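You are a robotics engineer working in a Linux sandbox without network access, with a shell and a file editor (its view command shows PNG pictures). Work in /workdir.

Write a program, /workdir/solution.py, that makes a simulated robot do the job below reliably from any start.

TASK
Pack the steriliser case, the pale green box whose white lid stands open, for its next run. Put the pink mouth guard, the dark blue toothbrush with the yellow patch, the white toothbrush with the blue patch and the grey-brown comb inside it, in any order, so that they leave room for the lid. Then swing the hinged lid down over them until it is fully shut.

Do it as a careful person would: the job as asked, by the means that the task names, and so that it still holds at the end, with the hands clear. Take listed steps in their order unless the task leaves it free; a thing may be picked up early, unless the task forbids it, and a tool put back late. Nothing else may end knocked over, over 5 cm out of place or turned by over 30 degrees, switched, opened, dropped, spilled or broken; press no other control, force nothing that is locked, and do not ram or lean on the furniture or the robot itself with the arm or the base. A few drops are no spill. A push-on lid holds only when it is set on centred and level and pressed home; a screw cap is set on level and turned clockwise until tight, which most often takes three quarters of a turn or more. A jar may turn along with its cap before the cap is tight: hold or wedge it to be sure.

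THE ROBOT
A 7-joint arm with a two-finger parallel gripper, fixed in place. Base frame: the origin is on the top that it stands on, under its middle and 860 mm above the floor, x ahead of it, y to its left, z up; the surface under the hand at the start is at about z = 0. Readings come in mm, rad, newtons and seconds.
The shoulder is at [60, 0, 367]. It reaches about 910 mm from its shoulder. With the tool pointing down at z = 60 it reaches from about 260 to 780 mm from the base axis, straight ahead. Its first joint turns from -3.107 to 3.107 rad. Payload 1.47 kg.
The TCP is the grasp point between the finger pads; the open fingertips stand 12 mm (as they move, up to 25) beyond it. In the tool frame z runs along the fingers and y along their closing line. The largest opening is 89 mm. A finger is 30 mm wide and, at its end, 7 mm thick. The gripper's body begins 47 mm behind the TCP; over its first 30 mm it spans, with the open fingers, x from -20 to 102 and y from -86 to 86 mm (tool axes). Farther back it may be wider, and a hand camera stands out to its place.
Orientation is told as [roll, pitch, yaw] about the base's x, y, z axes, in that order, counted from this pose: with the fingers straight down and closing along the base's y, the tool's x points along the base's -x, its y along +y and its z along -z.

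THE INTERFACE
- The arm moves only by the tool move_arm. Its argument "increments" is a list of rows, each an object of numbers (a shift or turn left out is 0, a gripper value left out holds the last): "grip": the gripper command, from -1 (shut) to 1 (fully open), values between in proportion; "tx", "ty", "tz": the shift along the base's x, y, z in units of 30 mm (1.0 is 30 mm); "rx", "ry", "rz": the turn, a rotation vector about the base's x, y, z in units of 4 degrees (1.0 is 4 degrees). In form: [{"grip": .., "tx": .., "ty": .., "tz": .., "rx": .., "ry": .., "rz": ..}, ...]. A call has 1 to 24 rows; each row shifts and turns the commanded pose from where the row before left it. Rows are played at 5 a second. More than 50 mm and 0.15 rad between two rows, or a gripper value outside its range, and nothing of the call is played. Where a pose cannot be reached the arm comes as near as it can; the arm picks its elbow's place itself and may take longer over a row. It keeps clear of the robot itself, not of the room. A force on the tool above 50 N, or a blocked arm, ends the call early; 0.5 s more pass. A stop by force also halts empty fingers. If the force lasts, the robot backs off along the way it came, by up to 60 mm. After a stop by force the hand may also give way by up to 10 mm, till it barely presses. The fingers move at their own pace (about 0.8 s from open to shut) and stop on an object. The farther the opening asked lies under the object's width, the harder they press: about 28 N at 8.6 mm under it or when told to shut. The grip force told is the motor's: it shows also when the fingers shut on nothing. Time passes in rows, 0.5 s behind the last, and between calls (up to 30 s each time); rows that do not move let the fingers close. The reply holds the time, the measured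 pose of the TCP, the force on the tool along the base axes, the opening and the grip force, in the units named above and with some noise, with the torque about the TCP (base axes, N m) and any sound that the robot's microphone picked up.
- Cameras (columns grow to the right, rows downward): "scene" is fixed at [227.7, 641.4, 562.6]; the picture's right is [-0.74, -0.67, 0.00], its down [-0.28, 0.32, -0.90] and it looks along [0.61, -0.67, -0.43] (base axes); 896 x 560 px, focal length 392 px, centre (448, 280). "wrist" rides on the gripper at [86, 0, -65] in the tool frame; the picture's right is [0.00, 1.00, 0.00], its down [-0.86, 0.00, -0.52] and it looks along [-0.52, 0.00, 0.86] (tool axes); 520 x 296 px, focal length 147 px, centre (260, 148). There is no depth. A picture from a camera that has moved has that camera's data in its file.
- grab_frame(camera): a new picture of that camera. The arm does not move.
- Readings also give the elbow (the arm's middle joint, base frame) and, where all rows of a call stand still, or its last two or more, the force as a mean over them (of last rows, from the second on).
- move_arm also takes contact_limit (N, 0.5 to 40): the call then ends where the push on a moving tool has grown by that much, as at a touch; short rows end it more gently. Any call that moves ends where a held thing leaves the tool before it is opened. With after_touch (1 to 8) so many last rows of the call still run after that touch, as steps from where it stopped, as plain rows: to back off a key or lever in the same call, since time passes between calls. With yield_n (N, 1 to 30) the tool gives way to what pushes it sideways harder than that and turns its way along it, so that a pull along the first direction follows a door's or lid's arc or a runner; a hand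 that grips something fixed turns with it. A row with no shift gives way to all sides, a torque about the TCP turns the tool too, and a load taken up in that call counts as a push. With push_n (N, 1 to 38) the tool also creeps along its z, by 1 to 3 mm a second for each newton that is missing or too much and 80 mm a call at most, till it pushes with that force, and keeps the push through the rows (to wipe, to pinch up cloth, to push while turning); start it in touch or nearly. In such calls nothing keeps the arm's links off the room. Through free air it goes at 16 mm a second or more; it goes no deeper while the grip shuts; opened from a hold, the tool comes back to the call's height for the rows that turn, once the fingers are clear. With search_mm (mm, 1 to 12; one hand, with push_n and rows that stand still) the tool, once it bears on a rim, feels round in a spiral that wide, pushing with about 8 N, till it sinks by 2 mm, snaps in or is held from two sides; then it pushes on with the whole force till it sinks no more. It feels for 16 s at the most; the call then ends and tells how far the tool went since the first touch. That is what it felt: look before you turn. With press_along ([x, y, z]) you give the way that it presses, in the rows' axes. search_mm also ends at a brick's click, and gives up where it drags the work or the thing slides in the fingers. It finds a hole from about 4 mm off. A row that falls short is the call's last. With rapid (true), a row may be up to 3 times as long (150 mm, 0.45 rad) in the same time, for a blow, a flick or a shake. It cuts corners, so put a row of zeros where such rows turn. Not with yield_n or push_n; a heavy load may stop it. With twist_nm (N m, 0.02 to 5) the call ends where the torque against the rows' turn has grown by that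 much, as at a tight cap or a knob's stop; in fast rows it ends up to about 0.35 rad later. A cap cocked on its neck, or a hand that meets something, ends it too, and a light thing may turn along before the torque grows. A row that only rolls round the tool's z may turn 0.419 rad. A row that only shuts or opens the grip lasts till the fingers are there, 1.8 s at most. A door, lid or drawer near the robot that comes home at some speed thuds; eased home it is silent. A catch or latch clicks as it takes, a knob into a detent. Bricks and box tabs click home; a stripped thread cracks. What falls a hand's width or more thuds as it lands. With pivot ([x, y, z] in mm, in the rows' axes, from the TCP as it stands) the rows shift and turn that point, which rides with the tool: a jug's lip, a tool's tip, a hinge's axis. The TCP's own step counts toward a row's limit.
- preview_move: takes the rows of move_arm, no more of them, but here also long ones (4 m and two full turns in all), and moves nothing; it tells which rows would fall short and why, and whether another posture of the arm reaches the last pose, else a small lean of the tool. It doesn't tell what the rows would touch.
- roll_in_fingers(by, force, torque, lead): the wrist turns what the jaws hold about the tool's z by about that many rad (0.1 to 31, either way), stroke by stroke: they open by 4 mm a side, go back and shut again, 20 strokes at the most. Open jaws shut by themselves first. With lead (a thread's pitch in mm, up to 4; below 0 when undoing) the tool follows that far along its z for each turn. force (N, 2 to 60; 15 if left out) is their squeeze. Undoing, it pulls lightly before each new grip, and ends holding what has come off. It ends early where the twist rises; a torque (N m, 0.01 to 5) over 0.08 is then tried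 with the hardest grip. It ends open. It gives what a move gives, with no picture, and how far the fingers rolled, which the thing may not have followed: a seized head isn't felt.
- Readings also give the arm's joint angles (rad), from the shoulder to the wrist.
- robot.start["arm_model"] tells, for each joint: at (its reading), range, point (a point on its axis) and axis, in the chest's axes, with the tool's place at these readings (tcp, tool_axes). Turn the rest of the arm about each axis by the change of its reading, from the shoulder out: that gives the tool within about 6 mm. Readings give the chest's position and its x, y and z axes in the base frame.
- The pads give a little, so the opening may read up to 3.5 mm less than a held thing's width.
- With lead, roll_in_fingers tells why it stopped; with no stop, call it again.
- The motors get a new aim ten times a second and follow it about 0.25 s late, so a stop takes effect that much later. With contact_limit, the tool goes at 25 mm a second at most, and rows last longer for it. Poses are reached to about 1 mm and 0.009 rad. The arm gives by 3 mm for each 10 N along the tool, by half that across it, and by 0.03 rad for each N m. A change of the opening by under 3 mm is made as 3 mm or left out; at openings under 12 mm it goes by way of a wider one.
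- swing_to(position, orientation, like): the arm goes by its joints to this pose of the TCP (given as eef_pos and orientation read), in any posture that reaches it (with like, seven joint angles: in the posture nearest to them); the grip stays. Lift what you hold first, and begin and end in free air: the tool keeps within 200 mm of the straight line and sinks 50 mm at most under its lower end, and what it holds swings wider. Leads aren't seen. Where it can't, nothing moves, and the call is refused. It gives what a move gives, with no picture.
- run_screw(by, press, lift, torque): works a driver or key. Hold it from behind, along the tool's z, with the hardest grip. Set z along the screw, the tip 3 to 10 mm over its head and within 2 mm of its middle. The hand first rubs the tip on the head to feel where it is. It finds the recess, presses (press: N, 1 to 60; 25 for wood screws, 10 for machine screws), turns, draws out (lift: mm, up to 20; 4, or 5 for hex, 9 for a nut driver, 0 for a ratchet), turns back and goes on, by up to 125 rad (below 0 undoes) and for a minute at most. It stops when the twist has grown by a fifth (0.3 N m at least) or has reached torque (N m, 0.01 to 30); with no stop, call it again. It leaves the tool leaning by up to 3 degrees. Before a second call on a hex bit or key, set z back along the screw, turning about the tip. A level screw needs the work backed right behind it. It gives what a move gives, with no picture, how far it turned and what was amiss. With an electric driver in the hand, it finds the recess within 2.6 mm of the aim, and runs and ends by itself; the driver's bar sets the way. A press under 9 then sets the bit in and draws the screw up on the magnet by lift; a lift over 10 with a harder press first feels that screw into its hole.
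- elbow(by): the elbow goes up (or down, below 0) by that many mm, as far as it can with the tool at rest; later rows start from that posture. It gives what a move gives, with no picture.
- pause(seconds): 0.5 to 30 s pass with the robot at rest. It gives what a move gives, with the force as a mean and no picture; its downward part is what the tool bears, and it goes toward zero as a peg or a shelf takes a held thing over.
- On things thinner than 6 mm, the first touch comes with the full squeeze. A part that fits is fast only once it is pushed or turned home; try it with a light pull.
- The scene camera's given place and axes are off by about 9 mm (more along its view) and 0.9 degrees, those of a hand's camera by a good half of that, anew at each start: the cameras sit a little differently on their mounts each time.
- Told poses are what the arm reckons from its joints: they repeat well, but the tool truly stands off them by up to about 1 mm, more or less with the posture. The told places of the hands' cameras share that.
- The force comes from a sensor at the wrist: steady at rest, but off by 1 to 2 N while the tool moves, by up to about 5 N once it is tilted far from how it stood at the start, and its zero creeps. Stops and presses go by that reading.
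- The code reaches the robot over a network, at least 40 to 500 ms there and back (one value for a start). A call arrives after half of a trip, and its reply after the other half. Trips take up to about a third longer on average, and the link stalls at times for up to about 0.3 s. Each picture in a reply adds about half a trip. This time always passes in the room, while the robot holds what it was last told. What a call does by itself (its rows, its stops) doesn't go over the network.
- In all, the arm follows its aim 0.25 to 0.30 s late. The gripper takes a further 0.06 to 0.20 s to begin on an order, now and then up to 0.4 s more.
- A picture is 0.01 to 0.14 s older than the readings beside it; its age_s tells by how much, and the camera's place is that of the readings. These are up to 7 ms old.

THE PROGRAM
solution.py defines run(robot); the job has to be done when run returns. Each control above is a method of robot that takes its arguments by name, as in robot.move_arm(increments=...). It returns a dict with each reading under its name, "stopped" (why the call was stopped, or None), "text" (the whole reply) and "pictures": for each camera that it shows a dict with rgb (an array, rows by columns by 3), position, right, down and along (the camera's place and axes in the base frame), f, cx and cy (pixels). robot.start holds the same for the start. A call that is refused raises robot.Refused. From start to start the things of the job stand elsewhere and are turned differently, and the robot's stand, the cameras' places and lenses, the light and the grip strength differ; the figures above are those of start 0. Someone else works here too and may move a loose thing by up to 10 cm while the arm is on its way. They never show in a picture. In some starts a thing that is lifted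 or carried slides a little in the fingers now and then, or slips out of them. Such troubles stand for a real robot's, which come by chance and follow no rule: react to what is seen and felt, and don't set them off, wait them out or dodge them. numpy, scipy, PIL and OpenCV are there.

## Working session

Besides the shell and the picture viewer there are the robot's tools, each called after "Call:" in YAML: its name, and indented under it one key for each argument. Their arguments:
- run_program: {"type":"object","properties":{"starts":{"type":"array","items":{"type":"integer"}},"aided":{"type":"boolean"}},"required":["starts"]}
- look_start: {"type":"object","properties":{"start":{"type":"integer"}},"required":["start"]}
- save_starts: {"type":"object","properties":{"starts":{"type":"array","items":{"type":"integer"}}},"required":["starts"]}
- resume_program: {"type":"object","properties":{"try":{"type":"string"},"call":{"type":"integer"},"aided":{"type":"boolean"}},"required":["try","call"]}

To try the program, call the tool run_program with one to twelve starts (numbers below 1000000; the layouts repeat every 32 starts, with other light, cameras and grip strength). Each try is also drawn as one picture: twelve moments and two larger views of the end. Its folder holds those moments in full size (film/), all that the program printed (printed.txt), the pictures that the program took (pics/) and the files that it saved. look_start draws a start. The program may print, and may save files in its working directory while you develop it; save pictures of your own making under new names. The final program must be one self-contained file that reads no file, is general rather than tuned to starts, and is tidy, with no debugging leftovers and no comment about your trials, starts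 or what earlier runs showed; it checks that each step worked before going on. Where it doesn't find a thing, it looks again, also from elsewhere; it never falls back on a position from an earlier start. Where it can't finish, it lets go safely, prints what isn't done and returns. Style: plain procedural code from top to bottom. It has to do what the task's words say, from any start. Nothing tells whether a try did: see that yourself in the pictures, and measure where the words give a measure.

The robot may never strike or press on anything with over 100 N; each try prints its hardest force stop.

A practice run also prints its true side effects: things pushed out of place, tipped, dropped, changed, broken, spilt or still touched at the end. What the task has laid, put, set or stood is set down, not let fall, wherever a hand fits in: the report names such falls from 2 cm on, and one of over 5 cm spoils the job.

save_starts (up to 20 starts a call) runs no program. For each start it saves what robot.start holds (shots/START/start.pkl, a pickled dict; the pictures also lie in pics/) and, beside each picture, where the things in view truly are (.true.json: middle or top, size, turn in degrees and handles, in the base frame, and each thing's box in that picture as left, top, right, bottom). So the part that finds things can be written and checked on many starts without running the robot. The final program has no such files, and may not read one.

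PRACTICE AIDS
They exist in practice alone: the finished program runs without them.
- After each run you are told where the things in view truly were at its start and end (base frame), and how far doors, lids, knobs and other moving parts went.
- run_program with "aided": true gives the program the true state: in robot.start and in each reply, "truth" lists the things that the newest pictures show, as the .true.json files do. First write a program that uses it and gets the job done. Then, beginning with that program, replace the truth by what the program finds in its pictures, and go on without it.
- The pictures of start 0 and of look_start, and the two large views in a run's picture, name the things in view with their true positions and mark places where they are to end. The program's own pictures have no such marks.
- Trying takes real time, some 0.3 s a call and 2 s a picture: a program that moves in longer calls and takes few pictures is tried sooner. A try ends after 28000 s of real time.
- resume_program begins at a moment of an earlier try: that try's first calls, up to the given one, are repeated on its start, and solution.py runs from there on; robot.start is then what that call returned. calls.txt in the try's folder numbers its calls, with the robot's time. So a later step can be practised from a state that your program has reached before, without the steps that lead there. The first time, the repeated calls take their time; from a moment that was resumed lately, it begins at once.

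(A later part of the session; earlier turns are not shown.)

Call:
run_program:
  starts: [192,193,194,195,196,197,198,199,200,201,202]

```text
start 192: the program ran to its end; ended at 407 s after 166 calls; force stops 0; side effects: none; picture: runs/041_start192/film.png
truly, at the start (base frame, mm): mouth guard middle [341.0, 127.0, 6.0], turned -28.0 degrees; UV steriliser middle [535.0, -299.0, 38.0], turned -96.0 degrees; toothbrush middle [592.0, -49.0, 6.0], turned -92.0 degrees; toothbrush middle [559.0, 13.0, 6.0], turned -92.0 degrees; comb middle [749.0, 34.0, 3.0], turned 102.0 degrees; UV steriliser lid middle [622.0, -306.0, 147.0], turned to 103.5 degrees (shut 0.0, open 105.0); UV steriliser start button middle [464.0, -337.0, 39.0], slid to -0.0 (shut 0.0, open 3.0); nail lamp start button middle [280.0, -440.0, 94.0], slid to -0.0 (shut 0.0, open 3.0); red gel nail stand middle [350.0, -230.0, 13.0], turned 180.0 degrees; nail lamp middle [280.0, -438.0, 46.0], turned 180.0 degrees; teal gel nail stand middle [250.0, -180.0, 13.0], turned 180.0 degrees; nail polish bottle middle [170.0, -270.0, 36.0], turned 180.0 degrees; nail polish bottle middle [150.0, -210.0, 36.0], turned -160.0 degrees; UV steriliser plug middle [500.0, -477.0, 21.0], turned 170.0 degrees; nail lamp plug middle [230.0, -614.0, 130.0], turned 180.0 degrees; sun lotion bottle middle [455.0, -550.0, 681.0], turned -173.0 degrees
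truly, at the end (base frame, mm): UV steriliser middle [538.0, -298.0, 38.0], turned -98.0 degrees; UV steriliser lid middle [532.0, -296.0, 79.0], turned to -0.0 degrees (shut 0.0, open 105.0); UV steriliser start button middle [466.0, -334.0, 39.0], slid to -0.0 (shut 0.0, open 3.0); UV steriliser cord middle [578.0, -392.0, 12.0]; UV steriliser plug middle [501.0, -477.0, 21.0], turned 170.0 degrees; red gel nail stand middle [350.0, -230.0, 13.0], turned 180.0 degrees; brass hoop middle [710.0, -280.0, 3.0], turned 180.0 degrees; nail lamp middle [280.0, -438.0, 46.0], turned 180.0 degrees; gold ring middle [720.0, -190.0, 3.0], turned 180.0 degrees; teal gel nail stand middle [250.0, -180.0, 13.0], turned 180.0 degrees; ultrasonic bath start button middle [815.0, -333.0, 55.0], slid to -0.0 (shut 0.0, open 3.0); ultrasonic bath lid middle [850.0, -423.0, 114.0], turned to -0.0 degrees (shut 0.0, open 105.0); nail polish bottle middle [170.0, -270.0, 36.0], turned 180.0 degrees; silver bangle middle [810.0, -250.0, 4.0], turned 180.0 degrees; nail polish bottle middle [150.0, -210.0, 36.0], turned -160.0 degrees; ultrasonic bath middle [850.0, -419.0, 55.0], turned 180.0 degrees
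truly, parts that move: UV steriliser lid turns from 0 (shut) to 105 (open) degrees: 103.5 at the start, -0 to 104.7 on the way, -0 at the end; UV steriliser start button slides from 0 (shut) to 3 (open) mm: -0 at the start, -0 to -0 on the way, -0 at the end; nail lamp start button slides from 0 (shut) to 3 (open) mm: -0 at the start, -0 to -0 on the way, -0 at the end; ultrasonic bath start button slides from 0 (shut) to 3 (open) mm: -0 at the start, -0 to -0 on the way, -0 at the end; ultrasonic bath lid turns from 0 (shut) to 105 (open) degrees: -0 at the start, -0 to -0 on the way, -0 at the end; nail drawer slides from 0 (shut) to 400 (open) mm: 0 at the start, 0 to 0 on the way, 0 at the end; battery drawer slides from 0 (shut) to 400 (open) mm: 0 at the start, 0 to 0 on the way, 0 at the end
The mouth guard slipped out of the fingers.
The case is packed and its lid is shut.

start 193: the program ran to its end; ended at 330 s after 150 calls; force stops 0; side effects: none; picture: runs/041_start193/film.png
truly, at the start (base frame, mm): mouth guard middle [210.0, 124.0, 6.0], turned -79.0 degrees; UV steriliser middle [457.0, 156.0, 35.0], turned 131.0 degrees; toothbrush middle [383.0, 314.0, 6.0], turned -47.0 degrees; toothbrush middle [315.0, 334.0, 6.0], turned -47.0 degrees; comb middle [199.0, 371.0, 3.0], turned -132.0 degrees; UV steriliser lid middle [395.0, 101.0, 145.0], turned to 100.1 degrees (shut 0.0, open 105.0); nail lamp start button middle [438.0, -184.0, 94.0], slid to -0.0 (shut 0.0, open 3.0); UV steriliser plug middle [421.0, 42.0, 22.0], turned -134.0 degrees; UV steriliser cord middle [406.0, 73.0, 10.0]; red gel nail stand middle [339.0, 14.0, 13.0], turned -135.0 degrees; nail lamp middle [437.0, -182.0, 46.0], turned -135.0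 degrees
truly, at the end (base frame, mm): UV steriliser middle [455.0, 155.0, 35.0], turned 131.0 degrees; UV steriliser lid middle [460.0, 159.0, 76.0], turned to -0.0 degrees (shut 0.0, open 105.0); UV steriliser plug middle [421.0, 42.0, 22.0], turned -134.0 degrees; UV steriliser cord middle [405.0, 73.0, 10.0]; gold ring middle [573.0, 304.0, 3.0], turned -135.0 degrees; brass hoop middle [629.0, 233.0, 3.0], turned -135.0 degrees; red gel nail stand middle [339.0, 14.0, 13.0], turned -135.0 degrees; ultrasonic bath start button middle [741.0, 270.0, 55.0], slid to -0.0 (shut 0.0, open 3.0); silver bangle middle [679.0, 325.0, 4.0], turned -135.0 degrees; ultrasonic bath lid middle [829.0, 231.0, 114.0], turned to -0.0 degrees (shut 0.0, open 105.0); water jug middle [643.0, 474.0, 73.0], turned 115.0 degrees; nail lamp start button middle [438.0, -184.0, 94.0], slid to -0.0 (shut 0.0, open 3.0); ultrasonic bath middle [826.0, 235.0, 55.0], turned -135.0 degrees; teal gel nail stand middle [233.0, -21.0, 13.0], turned -135.0 degrees; nail lamp middle [437.0, -182.0, 46.0], turned -135.0 degrees
truly, parts that move: UV steriliser lid turns from 0 (shut) to 105 (open) degrees: 100.1 at the start, 0 to 105 on the way, -0 at the end; nail lamp start button slides from 0 (shut) to 3 (open) mm: -0 at the start, -0 to -0 on the way, -0 at the end; UV steriliser start button slides from 0 (shut) to 3 (open) mm: -0 at the start, -0 to -0 on the way, -0 at the end; ultrasonic bath start button slides from 0 (shut) to 3 (open) mm: -0 at the start, -0 to -0 on the way, -0 at the end; ultrasonic bath lid turns from 0 (shut) to 105 (open) degrees: -0 at the start, -0 to -0 on the way, -0 at the end; wax warmer dial turns from 0 (shut) to 240 (open) degrees: 0 at the start,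 0 to 0 on the way, 0 at the end
The case is packed and its lid is shut.

start 194: the program ran to its end; ended at 345 s after 135 calls; force stops 0; side effects: uv box plug tipped; picture: runs/041_start194/film.png
truly, at the start (base frame, mm): mouth guard middle [238.0, 387.0, 6.0], turned -29.0 degrees; UV steriliser middle [457.0, 161.0, 38.0], turned 128.0 degrees; toothbrush middle [383.0, 314.0, 6.0], turned -47.0 degrees; toothbrush middle [315.0, 334.0, 6.0], turned -47.0 degrees; comb middle [389.0, 565.0, 3.0], turned -106.0 degrees; UV steriliser lid middle [387.0, 109.0, 147.0], turned to 104.3 degrees (shut 0.0, open 105.0)
truly, at the end (base frame, mm): UV steriliser middle [456.0, 160.0, 38.0], turned 128.0 degrees; UV steriliser lid middle [461.0, 165.0, 79.0], turned to -0.0 degrees (shut 0.0, open 105.0); UV steriliser start button middle [481.0, 237.0, 37.0], slid to -0.0 (shut 0.0, open 3.0); UV steriliser cord middle [446.0, 83.0, 18.0]; gold ring middle [573.0, 304.0, 3.0], turned -135.0 degrees; brass hoop middle [629.0, 233.0, 3.0], turned -135.0 degrees; UV steriliser plug middle [371.0, 43.0, 29.0], turned -72.0 degrees; ultrasonic bath start button middle [741.0, 270.0, 55.0], slid to -0.0 (shut 0.0, open 3.0); red gel nail stand middle [321.0, 29.0, 13.0], turned -116.0 degrees; silver bangle middle [679.0, 325.0, 4.0], turned -135.0 degrees; ultrasonic bath lid middle [829.0, 231.0, 114.0], turned to -0.0 degrees (shut 0.0, open 105.0); water jug middle [643.0, 474.0, 73.0], turned 115.0 degrees; ultrasonic bath middle [826.0, 234.0, 55.0], turned -135.0 degrees; nail lamp start button middle [438.0, -184.0, 94.0], slid to -0.0 (shut 0.0, open 3.0); teal gel nail stand middle [233.0, -21.0, 13.0], turned -135.0 degrees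; nail lamp middle [437.0, -182.0, 46.0], turned -135.0 degrees
truly, parts that move: UV steriliser lid turns from 0 (shut) to 105 (open) degrees: 104.3 at the start, -0 to 105 on the way, -0 at the end; UV steriliser start button slides from 0 (shut) to 3 (open) mm: -0 at the start, -0 to -0 on the way, -0 at the end; ultrasonic bath start button slides from 0 (shut) to 3 (open) mm: -0 at the start, -0 to -0 on the way, -0 at the end; ultrasonic bath lid turns from 0 (shut) to 105 (open) degrees: -0 at the start, -0 to -0 on the way, -0 at the end; nail lamp start button slides from 0 (shut) to 3 (open) mm: -0 at the start, -0 to -0 on the way, -0 at the end
The case is packed and its lid is shut.

start 195: the program ran to its end; ended at 359 s after 160 calls; force stops 0; side effects: none; picture: runs/041_start195/film.png
truly, at the start (base frame, mm): mouth guard middle [252.0, 179.0, 6.0], turned -67.0 degrees; UV steriliser middle [491.0, 138.0, 35.0], turned 129.0 degrees; toothbrush middle [383.0, 314.0, 6.0], turned -47.0 degrees; toothbrush middle [315.0, 334.0, 6.0], turned -47.0 degrees; comb middle [130.0, 310.0, 3.0], turned -132.0 degrees; UV steriliser lid middle [427.0, 86.0, 145.0], turned to 100.1 degrees (shut 0.0, open 105.0)
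truly, at the end (base frame, mm): UV steriliser middle [491.0, 138.0, 35.0], turned 129.0 degrees; UV steriliser lid middle [496.0, 142.0, 76.0], turned to -0.0 degrees (shut 0.0, open 105.0); UV steriliser cord middle [513.0, 31.0, 21.0]; brass hoop middle [629.0, 233.0, 3.0], turned -135.0 degrees; gold ring middle [573.0, 304.0, 3.0], turned -135.0 degrees; ultrasonic bath start button middle [741.0, 270.0, 55.0], slid to -0.0 (shut 0.0, open 3.0); UV steriliser plug middle [615.0, -49.0, 22.0], turned -133.0 degrees; silver bangle middle [679.0, 325.0, 4.0], turned -135.0 degrees; ultrasonic bath lid middle [829.0, 231.0, 114.0], turned to -0.0 degrees (shut 0.0, open 105.0); red gel nail stand middle [339.0, 14.0, 13.0], turned -135.0 degrees; ultrasonic bath middle [826.0, 234.0, 55.0], turned -135.0 degrees; water jug middle [643.0, 474.0, 73.0], turned 115.0 degrees; nail lamp start button middle [438.0, -184.0, 94.0], slid to -0.0 (shut 0.0, open 3.0); nail lamp middle [437.0, -182.0, 46.0], turned -135.0 degrees; teal gel nail stand middle [233.0, -21.0, 13.0], turned -135.0 degrees; ultrasonic bath plug middle [929.0, 61.0, 130.0], turned -135.0 degrees
truly, parts that move: UV steriliser lid turns from 0 (shut) to 105 (open) degrees: 100.1 at the start, -0 to 100.3 on the way, -0 at the end; UV steriliser start button slides from 0 (shut) to 3 (open) mm: -0 at the start, -0 to -0 on the way, -0 at the end; nail lamp start button slides from 0 (shut) to 3 (open) mm: -0 at the start, -0 to -0 on the way, -0 at the end; ultrasonic bath start button slides from 0 (shut) to 3 (open) mm: -0 at the start, -0 to -0 on the way, -0 at the end; ultrasonic bath lid turns from 0 (shut) to 105 (open) degrees: -0 at the start, -0 to -0 on the way, -0 at the end; wax warmer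 dial turns from 0 (shut) to 240 (open) degrees: 0 at the start, 0 to 0 on the way, 0 at the end; battery charger switch turns from 0 (shut) to 20 (open) degrees: 0 at the start, 0 to 0 on the way, 0 at the end
The case is packed and its lid is shut.

start 196: the program ran to its end; ended at 559 s after 271 calls; force stops 0; side effects: retainer on the floor; picture: runs/041_start196/film.png
truly, at the start (base frame, mm): mouth guard middle [264.0, 92.0, 6.0], turned 153.0 degrees; UV steriliser middle [474.0, -206.0, 35.0], turned -117.0 degrees; toothbrush middle [492.0, -49.0, 6.0], turned -92.0 degrees; toothbrush middle [459.0, 13.0, 6.0], turned -92.0 degrees; comb middle [654.0, 53.0, 3.0], turned 5.0 degrees; UV steriliser lid middle [547.0, -244.0, 145.0], turned to 100.1 degrees (shut 0.0, open 105.0); UV steriliser start button middle [394.0, -216.0, 35.0], slid to -0.0 (shut 0.0, open 3.0); nail lamp start button middle [180.0, -440.0, 94.0], slid to -0.0 (shut 0.0, open 3.0); make-up remover bottle middle [440.0, -550.0, 674.0], turned 180.0 degrees; red gel nail stand middle [250.0, -230.0, 13.0], turned 180.0 degrees; sonic fluid bottle middle [525.0, -550.0, 666.0], turned 173.0 degrees; nail lamp middle [180.0, -438.0, 46.0], turned 180.0 degrees
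truly, at the end (base frame, mm): UV steriliser middle [474.0, -206.0, 35.0], turned -117.0 degrees; toothbrush middle [494.0, -213.0, 27.0], turned 158.0 degrees; toothbrush middle [464.0, -201.0, 30.0], turned -31.0 degrees; comb middle [469.0, -202.0, 21.0], turned 62.0 degrees; UV steriliser lid middle [548.0, -244.0, 145.0], turned to 100.4 degrees (shut 0.0, open 105.0); UV steriliser start button middle [394.0, -216.0, 35.0], slid to -0.0 (shut 0.0, open 3.0); teal gel nail stand middle [150.0, -180.0, 13.0], turned 180.0 degrees; red gel nail stand middle [250.0, -230.0, 13.0], turned 180.0 degrees
truly, parts that move: UV steriliser lid turns from 0 (shut) to 105 (open) degrees: 100.1 at the start, 100.1 to 100.4 on the way, 100.4 at the end; UV steriliser start button slides from 0 (shut) to 3 (open) mm: -0 at the start, -0 to -0 on the way, -0 at the end; nail lamp start button slides from 0 (shut) to 3 (open) mm: -0 at the start, -0 to -0 on the way, -0 at the end; ultrasonic bath start button slides from 0 (shut) to 3 (open) mm: -0 at the start, -0 to -0 on the way, -0 at the end; ultrasonic bath lid turns from 0 (shut) to 105 (open) degrees: -0 at the start, -0 to -0 on the way, -0 at the end; nail drawer slides from 0 (shut) to 400 (open) mm: 0 at the start, 0 to 0 on the way, 0 at the end; battery drawer slides from 0 (shut) to 400 (open) mm: 0 at the start, 0 to 0 on the way, 0 at the end; wax warmer dial turns from 0 (shut) to 240 (open) degrees: 0 at the start, 0 to 0 on the way, 0 at the end
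The mouth guard slipped out of the fingers.
Not done: the mouth guard is not in the case.
Not done: the lid is not shut.

start 197: the program ran to its end; ended at 372 s after 145 calls; force stops 0; side effects: none; picture: runs/041_start197/film.png
truly, at the start (base frame, mm): mouth guard middle [226.0, -191.0, 6.0], turned 60.0 degrees; UV steriliser middle [191.0, -505.0, 35.0], turned -140.0 degrees; toothbrush middle [384.0, -454.0, 6.0], turned -137.0 degrees; toothbrush middle [405.0, -386.0, 6.0], turned -137.0 degrees; comb middle [611.0, -481.0, 3.0], turned -114.0 degrees; UV steriliser lid middle [245.0, -568.0, 145.0], turned to 100.1 degrees (shut 0.0, open 105.0); nail lamp start button middle [-113.0, -509.0, 94.0], slid to -0.0 (shut 0.0, open 3.0); nail polish bottle middle [-71.0, -311.0, 36.0], turned 135.0 degrees; nail polish bottle middle [-42.0, -255.0, 36.0], turned 155.0 degrees; nail lamp middle [-112.0, -508.0, 46.0], turned 135.0 degrees; teal gel nail stand middle [49.0, -304.0, 13.0], turned 135.0 degrees; red gel nail stand middle [85.0, -410.0, 13.0], turned 135.0 degrees; wax tin middle [-120.0, -191.0, 35.0], turned 135.0 degrees; wax warmer dial middle [-200.0, -257.0, 43.0], turned to 0.0 degrees (shut 0.0, open 240.0); wax warmer middle [-265.0, -322.0, 58.0], turned 135.0 degrees; sun lotion bottle middle [-67.0, -711.0, 681.0], turned 142.0 degrees
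truly, at the end (base frame, mm): UV steriliser middle [192.0, -507.0, 35.0], turned -139.0 degrees; UV steriliser lid middle [188.0, -502.0, 76.0], turned to -0.0 degrees (shut 0.0, open 105.0); UV steriliser cord middle [258.0, -581.0, 36.0]; UV steriliser plug middle [196.0, -614.0, 22.0], turned 132.0 degrees; red gel nail stand middle [85.0, -410.0, 13.0], turned 135.0 degrees; teal gel nail stand middle [49.0, -304.0, 13.0], turned 135.0 degrees; nail lamp middle [-112.0, -508.0, 46.0], turned 135.0 degrees; brass hoop middle [304.0, -700.0, 3.0], turned 135.0 degrees; gold ring middle [375.0, -643.0, 3.0], turned 135.0 degrees; nail polish bottle middle [-71.0, -311.0, 36.0], turned 135.0 degrees; nail polish bottle middle [-42.0, -255.0, 36.0], turned 155.0 degrees; ultrasonic bath start button middle [341.0, -812.0, 55.0], slid to -0.0 (shut 0.0, open 3.0); silver bangle middle [396.0, -750.0, 4.0], turned 135.0 degrees
truly, parts that move: UV steriliser lid turns from 0 (shut) to 105 (open) degrees: 100.1 at the start, -0 to 105 on the way, -0 at the end; nail lamp start button slides from 0 (shut) to 3 (open) mm: -0 at the start, -0 to -0 on the way, -0 at the end; wax warmer dial turns from 0 (shut) to 240 (open) degrees: 0 at the start, 0 to 0 on the way, 0 at the end; ultrasonic bath lid turns from 0 (shut) to 105 (open) degrees: -0 at the start, -0 to -0 on the way, -0 at the end; ultrasonic bath start button slides from 0 (shut) to 3 (open) mm: -0 at the start, -0 to -0 on the way, -0 at the end; nail drawer slides from 0 (shut) to 400 (open) mm: 0 at the start, 0 to 0 on the way, 0 at the end; UV steriliser start button slides from 0 (shut) to 3 (open) mm: -0 at the start, -0 to -0 on the way, -0 at the end
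The case is packed and its lid is shut.

start 198: the program ran to its end; ended at 368 s after 142 calls; force stops 0; side effects: none; picture: runs/041_start198/film.png
truly, at the start (base frame, mm): mouth guard middle [191.0, -79.0, 6.0], turned 174.0 degrees; UV steriliser middle [395.0, -274.0, 38.0], turned 70.0 degrees; toothbrush middle [442.0, -49.0, 6.0], turned -92.0 degrees; toothbrush middle [409.0, 13.0, 6.0], turned -92.0 degrees; comb middle [585.0, 90.0, 3.0], turned -145.0 degrees; UV steriliser lid middle [318.0, -243.0, 148.0], turned to 100.7 degrees (shut 0.0, open 105.0)
truly, at the end (base frame, mm): UV steriliser middle [392.0, -274.0, 38.0], turned 69.0 degrees; UV steriliser lid middle [398.0, -276.0, 79.0], turned to -0.0 degrees (shut 0.0, open 105.0); UV steriliser cord middle [351.0, -342.0, 19.0]; brass hoop middle [560.0, -280.0, 3.0], turned 180.0 degrees; gold ring middle [570.0, -190.0, 3.0], turned 180.0 degrees; ultrasonic bath start button middle [665.0, -333.0, 55.0], slid to -0.0 (shut 0.0, open 3.0); ultrasonic bath lid middle [700.0, -423.0, 114.0], turned to -0.0 degrees (shut 0.0, open 105.0); silver bangle middle [660.0, -250.0, 4.0], turned 180.0 degrees; red gel nail stand middle [200.0, -230.0, 13.0], turned 180.0 degrees; ultrasonic bath middle [700.0, -419.0, 55.0], turned 180.0 degrees; nail lamp start button middle [130.0, -440.0, 94.0], slid to -0.0 (shut 0.0, open 3.0); water jug middle [740.0, -120.0, 73.0], turned 70.0 degrees; nail lamp middle [130.0, -438.0, 46.0], turned 180.0 degrees; ultrasonic bath plug middle [650.0, -614.0, 130.0], turned 180.0 degrees; teal gel nail stand middle [100.0, -180.0, 13.0], turned 180.0 degrees; ultrasonic bath cord middle [667.0, -574.0, 29.0]
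truly, parts that move: UV steriliser lid turns from 0 (shut) to 105 (open) degrees: 100.7 at the start, 0 to 100.7 on the way, -0 at the end; ultrasonic bath start button slides from 0 (shut) to 3 (open) mm: -0 at the start, -0 to -0 on the way, -0 at the end; ultrasonic bath lid turns from 0 (shut) to 105 (open) degrees: -0 at the start, -0 to -0 on the way, -0 at the end; nail lamp start button slides from 0 (shut) to 3 (open) mm: -0 at the start, -0 to -0 on the way, -0 at the end; nail drawer slides from 0 (shut) to 400 (open) mm: 0 at the start, 0 to 0 on the way, 0 at the end; UV steriliser start button slides from 0 (shut) to 3 (open) mm: -0 at the start, -0 to -0 on the way, -0 at the end; battery drawer slides from 0 (shut) to 400 (open) mm: 0 at the start, 0 to 0 on the way, 0 at the end; wax warmer dial turns from 0 (shut) to 240 (open) degrees: 0 at the start, 0 to 0 on the way, 0 at the end
The case is packed and its lid is shut.

start 199: the program ran to its end; ended at 361 s after 167 calls; force stops 0; side effects: none; picture: runs/041_start199/film.png
truly, at the start (base frame, mm): mouth guard middle [97.0, -187.0, 6.0], turned 20.0 degrees; UV steriliser middle [121.0, -487.0, 35.0], turned 87.0 degrees; toothbrush middle [314.0, -383.0, 6.0], turned -137.0 degrees; toothbrush middle [334.0, -315.0, 6.0], turned -137.0 degrees; comb middle [389.0, -199.0, 3.0], turned -31.0 degrees; UV steriliser lid middle [38.0, -483.0, 145.0], turned to 100.1 degrees (shut 0.0, open 105.0); face wash bottle middle [-332.0, -445.0, 659.0], turned 135.0 degrees; nail lamp start button middle [-184.0, -438.0, 94.0], slid to -0.0 (shut 0.0, open 3.0); sun lotion bottle middle [-138.0, -640.0, 681.0], turned 142.0 degrees; nail lamp plug middle [-342.0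, -526.0, 130.0], turned 135.0 degrees; nail lamp middle [-182.0, -437.0, 46.0], turned 135.0 degrees; make-up remover bottle middle [-78.0, -700.0, 674.0], turned 135.0 degrees; sonic fluid bottle middle [-18.0, -760.0, 666.0], turned 128.0 degrees; nail lamp cord middle [-303.0, -510.0, 29.0]; UV steriliser plug middle [-49.0, -615.0, 22.0], turned 135.0 degrees; UV steriliser cord middle [26.0, -539.0, 14.0]
truly, at the end (base frame, mm): UV steriliser middle [121.0, -487.0, 35.0], turned 87.0 degrees; UV steriliser lid middle [127.0, -488.0, 76.0], turned to -0.0 degrees (shut 0.0, open 105.0); UV steriliser cord middle [26.0, -539.0, 14.0]; brass hoop middle [233.0, -629.0, 3.0], turned 135.0 degrees; gold ring middle [304.0, -573.0, 3.0], turned 135.0 degrees; red gel nail stand middle [14.0, -339.0, 13.0], turned 135.0 degrees; UV steriliser plug middle [-49.0, -616.0, 22.0], turned 135.0 degrees; silver bangle middle [325.0, -679.0, 4.0], turned 135.0 degrees; nail lamp start button middle [-184.0, -438.0, 94.0], slid to -0.0 (shut 0.0, open 3.0); water jug middle [474.0, -643.0, 73.0], turned 25.0 degrees; teal gel nail stand middle [-21.0, -233.0, 13.0], turned 135.0 degrees; nail lamp middle [-182.0, -437.0, 46.0], turned 135.0 degrees
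truly, parts that move: UV steriliser lid turns from 0 (shut) to 105 (open) degrees: 100.1 at the start, -0 to 100.3 on the way, -0 at the end; nail lamp start button slides from 0 (shut) to 3 (open) mm: -0 at the start, -0 to -0 on the way, -0 at the end; UV steriliser start button slides from 0 (shut) to 3 (open) mm: -0 at the start, -0 to -0 on the way, -0 at the end; ultrasonic bath start button slides from 0 (shut) to 3 (open) mm: -0 at the start, -0 to -0 on the way, -0 at the end; wax warmer dial turns from 0 (shut) to 240 (open) degrees: 0 at the start, 0 to 0 on the way, 0 at the end
The mouth guard slipped out of the fingers.
The case is packed and its lid is shut.

start 200: the program ran to its end; ended at 362 s after 143 calls; force stops 0; side effects: none; picture: runs/041_start200/film.png
truly, at the start (base frame, mm): mouth guard middle [286.0, 383.0, 6.0], turned -154.0 degrees; UV steriliser middle [462.0, 112.0, 35.0], turned 145.0 degrees; toothbrush middle [348.0, 278.0, 6.0], turned -47.0 degrees; toothbrush middle [280.0, 299.0, 6.0], turned -47.0 degrees; comb middle [394.0, 537.0, 3.0], turned 41.0 degrees; UV steriliser lid middle [414.0, 45.0, 145.0], turned to 100.1 degrees (shut 0.0, open 105.0); UV steriliser cord middle [476.0, -3.0, 18.0]
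truly, at the end (base frame, mm): UV steriliser middle [461.0, 111.0, 35.0], turned 145.0 degrees; UV steriliser lid middle [465.0, 117.0, 76.0], turned to -0.0 degrees (shut 0.0, open 105.0); brass hoop middle [594.0, 198.0, 3.0], turned -135.0 degrees; UV steriliser cord middle [475.0, -4.0, 18.0]; gold ring middle [537.0, 269.0, 3.0], turned -135.0 degrees; ultrasonic bath start button middle [706.0, 235.0, 55.0], slid to -0.0 (shut 0.0, open 3.0); silver bangle middle [643.0, 290.0, 4.0], turned -135.0 degrees; UV steriliser plug middle [579.0, -84.0, 22.0], turned -133.0 degrees; ultrasonic bath lid middle [794.0, 196.0, 114.0], turned to -0.0 degrees (shut 0.0, open 105.0); red gel nail stand middle [304.0, -21.0, 13.0], turned -135.0 degrees; water jug middle [608.0, 439.0, 73.0], turned 115.0 degrees; ultrasonic bath middle [791.0, 199.0, 55.0], turned -135.0 degrees; nail lamp middle [402.0, -218.0, 46.0], turned -135.0 degrees; teal gel nail stand middle [198.0, -57.0, 13.0], turned -135.0 degrees; ultrasonic bath plug middle [894.0, 26.0, 130.0], turned -135.0 degrees
truly, parts that move: UV steriliser lid turns from 0 (shut) to 105 (open) degrees: 100.1 at the start, -0 to 105 on the way, -0 at the end; ultrasonic bath start button slides from 0 (shut) to 3 (open) mm: -0 at the start, -0 to -0 on the way, -0 at the end; ultrasonic bath lid turns from 0 (shut) to 105 (open) degrees: -0 at the start, -0 to -0 on the way, -0 at the end; nail lamp start button slides from 0 (shut) to 3 (open) mm: -0 at the start, -0 to -0 on the way, -0 at the end; UV steriliser start button slides from 0 (shut) to 3 (open) mm: -0 at the start, -0 to -0 on the way, -0 at the end; nail drawer slides from 0 (shut) to 400 (open) mm: 0 at the start, 0 to 0 on the way, 0 at the end
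The case is packed and its lid is shut.

start 201: the program ran to its end; ended at 325 s after 151 calls; force stops 0; side effects: none; picture: runs/041_start201/film.png
truly, at the start (base frame, mm): mouth guard middle [177.0, 355.0, 6.0], turned 71.0 degrees; UV steriliser middle [469.0, 179.0, 35.0], turned 164.0 degrees; toothbrush middle [383.0, 314.0, 6.0], turned -47.0 degrees; toothbrush middle [315.0, 334.0, 6.0], turned -47.0 degrees; comb middle [367.0, 463.0, 3.0], turned 59.0 degrees; UV steriliser lid middle [446.0, 98.0, 145.0], turned to 100.7 degrees (shut 0.0, open 105.0); UV steriliser start button middle [445.0, 255.0, 35.0], slid to -0.0 (shut 0.0, open 3.0)
truly, at the end (base frame, mm): UV steriliser middle [469.0, 178.0, 35.0], turned 164.0 degrees; UV steriliser lid middle [471.0, 185.0, 76.0], turned to -0.0 degrees (shut 0.0, open 105.0); UV steriliser start button middle [445.0, 255.0, 35.0], slid to -0.0 (shut 0.0, open 3.0); gold ring middle [573.0, 304.0, 3.0], turned -135.0 degrees; brass hoop middle [629.0, 233.0, 3.0], turned -135.0 degrees; UV steriliser cord middle [499.0, 37.0, 10.0]; ultrasonic bath start button middle [741.0, 270.0, 55.0], slid to -0.0 (shut 0.0, open 3.0); silver bangle middle [679.0, 325.0, 4.0], turned -135.0 degrees; water jug middle [643.0, 474.0, 73.0], turned 115.0 degrees; red gel nail stand middle [339.0, 14.0, 13.0], turned -135.0 degrees; UV steriliser plug middle [608.0, -36.0, 21.0], turned -112.0 degrees; ultrasonic bath lid middle [829.0, 231.0, 114.0], turned to -0.0 degrees (shut 0.0, open 105.0); ultrasonic bath middle [826.0, 235.0, 55.0], turned -135.0 degrees; teal gel nail stand middle [233.0, -21.0, 13.0], turned -135.0 degrees; nail lamp start button middle [438.0, -184.0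, 94.0], slid to -0.0 (shut 0.0, open 3.0)
truly, parts that move: UV steriliser lid turns from 0 (shut) to 105 (open) degrees: 100.7 at the start, -0 to 101 on the way, -0 at the end; UV steriliser start button slides from 0 (shut) to 3 (open) mm: -0 at the start, -0 to -0 on the way, -0 at the end; ultrasonic bath start button slides from 0 (shut) to 3 (open) mm: -0 at the start, -0 to -0 on the way, -0 at the end; nail lamp start button slides from 0 (shut) to 3 (open) mm: -0 at the start, -0 to -0 on the way, -0 at the end; ultrasonic bath lid turns from 0 (shut) to 105 (open) degrees: -0 at the start, -0 to -0 on the way, -0 at the end; nail drawer slides from 0 (shut) to 400 (open) mm: 0 at the start, 0 to 0 on the way, 0 at the end
The case is packed and its lid is shut.

start 202: the program ran to its end; ended at 344 s after 137 calls; force stops 0; side effects: none; picture: runs/041_start202/film.png
truly, at the start (base frame, mm): mouth guard middle [236.0, 219.0, 6.0], turned -36.0 degrees; UV steriliser middle [409.0, 192.0, 35.0], turned -127.0 degrees; toothbrush middle [383.0, 314.0, 6.0], turned -47.0 degrees; toothbrush middle [315.0, 334.0, 6.0], turned -47.0 degrees; comb middle [426.0, 515.0, 3.0], turned 88.0 degrees; UV steriliser lid middle [474.0, 142.0, 145.0], turned to 100.0 degrees (shut 0.0, open 105.0); UV steriliser start button middle [328.0, 197.0, 35.0], slid to -0.0 (shut 0.0, open 3.0); UV steriliser plug middle [476.0, 83.0, 22.0], turned -136.0 degrees; gold ring middle [573.0, 304.0, 3.0], turned -135.0 degrees; red gel nail stand middle [339.0, 14.0, 13.0], turned -135.0 degrees; brass hoop middle [629.0, 233.0, 3.0], turned -135.0 degrees
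truly, at the end (base frame, mm): UV steriliser middle [409.0, 192.0, 35.0], turned -127.0 degrees; UV steriliser lid middle [404.0, 196.0, 76.0], turned to -0.0 degrees (shut 0.0, open 105.0); UV steriliser start button middle [328.0, 197.0, 35.0], slid to -0.0 (shut 0.0, open 3.0); UV steriliser cord middle [473.0, 122.0, 44.0]; UV steriliser plug middle [476.0, 83.0, 22.0], turned -136.0 degrees; red gel nail stand middle [339.0, 14.0, 13.0], turned -135.0 degrees; gold ring middle [573.0, 304.0, 3.0], turned -135.0 degrees; brass hoop middle [629.0, 233.0, 3.0], turned -135.0 degrees; teal gel nail stand middle [233.0, -21.0, 13.0], turned -135.0 degrees; silver bangle middle [679.0, 325.0, 4.0], turned -135.0 degrees; water jug middle [643.0, 474.0, 73.0], turned 115.0 degrees; ultrasonic bath start button middle [741.0, 270.0, 55.0], slid to -0.0 (shut 0.0, open 3.0); nail lamp start button middle [438.0, -184.0, 94.0], slid to -0.0 (shut 0.0, open 3.0)
truly, parts that move: UV steriliser lid turns from 0 (shut) to 105 (open) degrees: 100 at the start, -0 to 100.3 on the way, -0 at the end; UV steriliser start button slides from 0 (shut) to 3 (open) mm: -0 at the start, -0 to -0 on the way, -0 at the end; ultrasonic bath start button slides from 0 (shut) to 3 (open) mm: -0 at the start, -0 to -0 on the way, -0 at the end; ultrasonic bath lid turns from 0 (shut) to 105 (open) degrees: -0 at the start, -0 to -0 on the way, -0 at the end; nail lamp start button slides from 0 (shut) to 3 (open) mm: -0 at the start, -0 to -0 on the way, -0 at the end
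The case is packed and its lid is shut.
```

```bash
cd /workdir; ls runs/041_start196 runs/041_start196/pics | head -80; wc runs/041_start196/calls.txt; cut -c1-220 runs/041_start196/calls.txt | sed -n 100,150p
```

```text
runs/041_start196:
calls.txt
film
film.png
pics
printed.txt
solution.py

runs/041_start196/pics:
000_scene.json
000_scene.png
000_wrist.json
000_wrist.png
005_wrist.json
005_wrist.png
009_wrist.json
009_wrist.png
014_wrist.json
014_wrist.png
019_wrist.json
019_wrist.png
034_wrist.json
034_wrist.png
046_wrist.json
046_wrist.png
051_wrist.json
051_wrist.png
056_wrist.json
056_wrist.png
070_wrist.json
070_wrist.png
081_wrist.json
081_wrist.png
086_wrist.json
086_wrist.png
089_wrist.json
089_wrist.png
103_wrist.json
103_wrist.png
115_wrist.json
115_wrist.png
119_wrist.json
119_wrist.png
123_wrist.json
123_wrist.png
126_wrist.json
126_wrist.png
143_wrist.json
143_wrist.png
147_wrist.json
147_wrist.png
150_wrist.json
150_wrist.png
154_wrist.json
154_wrist.png
157_wrist.json
157_wrist.png
160_wrist.json
160_wrist.png
164_wrist.json
164_wrist.png
167_wrist.json
167_wrist.png
170_wrist.json
170_wrist.png
174_wrist.json
174_wrist.png
181_wrist.json
181_wrist.png
184_wrist.json
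184_wrist.png
188_wrist.json
188_wrist.png
191_wrist.json
191_wrist.png
194_wrist.json
194_wrist.png
198_wrist.json
198_wrist.png
203_wrist.json
 271 1084 5995 runs/041_start196/calls.txt
100 241.4 s grab_frame
101 242.7 s preview_move
102 245.6 s move_arm
103 247.0 s move_arm
104 248.9 s move_arm
105 250.4 s move_arm
106 252.6 s move_arm
107 255.1 s move_arm
108 259.8 s preview_move
109 261.9 s move_arm
110 264.8 s move_arm
111 266.2 s move_arm
112 266.9 s preview_move
113 270.1 s move_arm
114 272.2 s move_arm
115 272.5 s grab_frame
116 274.5 s preview_move
117 277.1 s move_arm
118 277.4 s grab_frame
119 279.3 s preview_move
120 283.6 s move_arm
121 283.9 s grab_frame
122 285.8 s preview_move
123 289.3 s move_arm
124 289.7 s grab_frame
125 291.9 s preview_move
126 294.8 s move_arm
127 295.1 s grab_frame
128 297.2 s preview_move
129 301.7 s move_arm
130 302.0 s grab_frame
131 304.2 s preview_move
132 310.3 s move_arm
133 310.6 s grab_frame
134 312.9 s preview_move
135 316.3 s move_arm
136 316.6 s grab_frame
137 318.7 s preview_move
138 320.9 s move_arm
139 321.3 s grab_frame
140 323.7 s preview_move
141 327.3 s move_arm
142 327.7 s grab_frame
143 330.1 s preview_move
144 330.4 s preview_move
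145 330.8 s preview_move
146 331.1 s preview_move
147 331.7 s preview_move
148 333.8 s move_arm
149 334.1 s grab_frame
150 336.5 s preview_move
```

View /workdir/runs/041_start196/film.png

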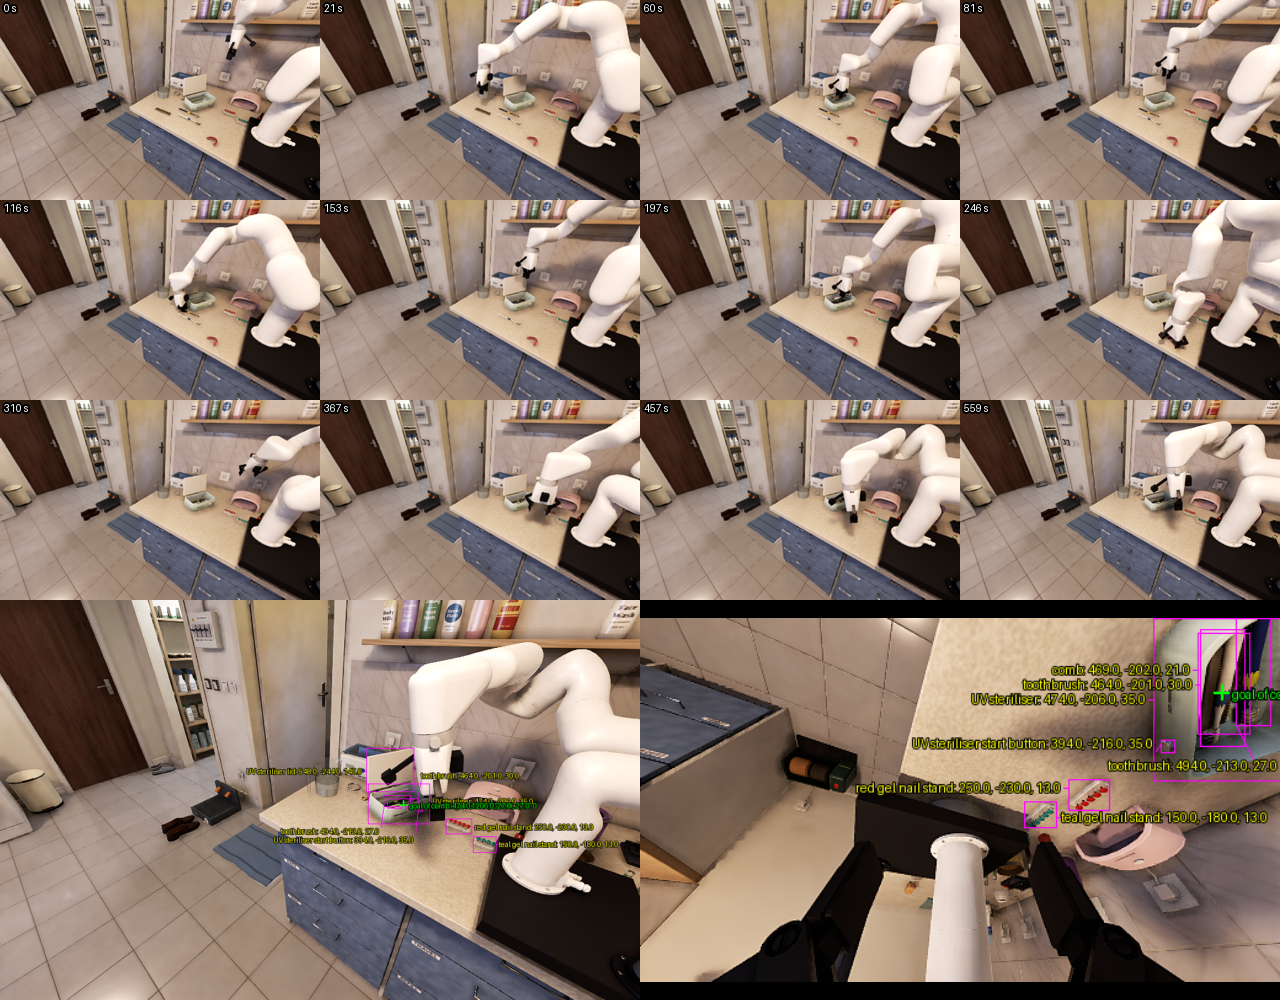

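```bash
cd /workdir && ls runs/041_start196/pics/*.png | xargs -n1 basename | tr '\n' ' '; echo; ls runs/041_start196/film; for f in runs/041_start196/pics/1[12345]*_wrist.json; do echo $f $(cat $f | tr -d ' \n' | cut -c1-260); done; sed -n 88,116p runs/041_start196/calls.txt
```

```text
000_scene.png 000_wrist.png 005_wrist.png 009_wrist.png 014_wrist.png 019_wrist.png 034_wrist.png 046_wrist.png 051_wrist.png 056_wrist.png 070_wrist.png 081_wrist.png 086_wrist.png 089_wrist.png 103_wrist.png 115_wrist.png 119_wrist.png 123_wrist.png 126_wrist.png 143_wrist.png 147_wrist.png 150_wrist.png 154_wrist.png 157_wrist.png 160_wrist.png 164_wrist.png 167_wrist.png 170_wrist.png 174_wrist.png 181_wrist.png 184_wrist.png 188_wrist.png 191_wrist.png 194_wrist.png 198_wrist.png 203_wrist.png 206_wrist.png 209_wrist.png 213_wrist.png 216_wrist.png 219_wrist.png 223_wrist.png 226_wrist.png 229_wrist.png 232_wrist.png 240_wrist.png 243_wrist.png 246_wrist.png 249_wrist.png 252_wrist.png 257_wrist.png 261_wrist.png 264_wrist.png 267_wrist.png 271_wrist.png 274_wrist.png 277_wrist.png 281_wrist.png 284_wrist.png 287_wrist.png 290_wrist.png 297_wrist.png 301_wrist.png 304_wrist.png 307_wrist.png 310_wrist.png 
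00_0s.png
01_21s.png
02_60s.png
03_81s.png
04_116s.png
05_153s.png
06_197s.png
07_246s.png
08_310s.png
09_367s.png
10_457s.png
11_559s.png
runs/041_start196/pics/115_wrist.json {"position":[506.1,-124.5,329.6],"right":[0.8876,-0.4605,0.0005],"down":[-0.395,-0.7607,0.515],"along":[-0.2367,-0.4573,-0.8572],"f":147.3,"cx":260.0,"cy":148.0,"age_s":0.026}
runs/041_start196/pics/119_wrist.json {"position":[318.7,184.2,254.9],"right":[0.8874,-0.4609,0.0003],"down":[-0.3952,-0.7606,0.515],"along":[-0.2372,-0.4571,-0.8572],"f":147.3,"cx":260.0,"cy":148.0,"age_s":0.033}
runs/041_start196/pics/123_wrist.json {"position":[319.5,184.1,115.2],"right":[0.8607,-0.5091,0.0006],"down":[-0.4365,-0.7374,0.5154],"along":[-0.2618,-0.4439,-0.8569],"f":147.3,"cx":260.0,"cy":148.0,"age_s":0.034}
runs/041_start196/pics/126_wrist.json {"position":[302.6,190.5,115.7],"right":[0.9319,-0.3626,0.0016],"down":[-0.3115,-0.7986,0.5149],"along":[-0.1854,-0.4804,-0.8572],"f":147.3,"cx":260.0,"cy":148.0,"age_s":0.04}
runs/041_start196/pics/143_wrist.json {"position":[433.4,69.0,230.0],"right":[0.1813,-0.9834,-0.0009],"down":[-0.682,-0.1265,0.7203],"along":[-0.7085,-0.13,-0.6936],"f":147.3,"cx":260.0,"cy":148.0,"age_s":0.023}
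runs/041_start196/pics/147_wrist.json {"position":[385.1,-68.4,230.0],"right":[-0.7583,-0.652,0.0004],"down":[-0.4507,0.5246,0.7223],"along":[-0.4712,0.5474,-0.6916],"f":147.3,"cx":260.0,"cy":148.0,"age_s":0.025}
runs/041_start196/pics/150_wrist.json {"position":[338.0,180.6,229.6],"right":[0.9432,-0.3321,-0.0012],"down":[-0.2289,-0.6527,0.7221],"along":[-0.2405,-0.6809,-0.6918],"f":147.3,"cx":260.0,"cy":148.0,"age_s":0.03}
runs/041_start196/pics/154_wrist.json {"position":[503.7,179.2,365.5],"right":[0.3736,-0.9276,-0.0048],"down":[-0.9275,-0.3734,-0.0173],"along":[0.0143,0.0109,-0.9999],"f":147.3,"cx":260.0,"cy":148.0,"age_s":0.052}
runs/041_start196/pics/157_wrist.json {"position":[503.0,-179.4,366.0],"right":[-0.368,-0.9298,0.0003],"down":[-0.9297,0.368,-0.0156],"along":[0.0144,-0.006,-0.9999],"f":147.3,"cx":260.0,"cy":148.0,"age_s":0.038}
88 218.9 s move_arm
89 220.8 s move_arm
90 221.1 s grab_frame
91 224.5 s preview_move
92 226.2 s move_arm
93 229.5 s move_arm
94 229.8 s grab_frame
95 231.4 s preview_move
96 238.2 s move_arm
97 238.6 s grab_frame
98 239.8 s preview_move
99 241.1 s move_arm
100 241.4 s grab_frame
101 242.7 s preview_move
102 245.6 s move_arm
103 247.0 s move_arm
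104 248.9 s move_arm
105 250.4 s move_arm
106 252.6 s move_arm
107 255.1 s move_arm
108 259.8 s preview_move
109 261.9 s move_arm
110 264.8 s move_arm
111 266.2 s move_arm
112 266.9 s preview_move
113 270.1 s move_arm
114 272.2 s move_arm
115 272.5 s grab_frame
116 274.5 s preview_move
```

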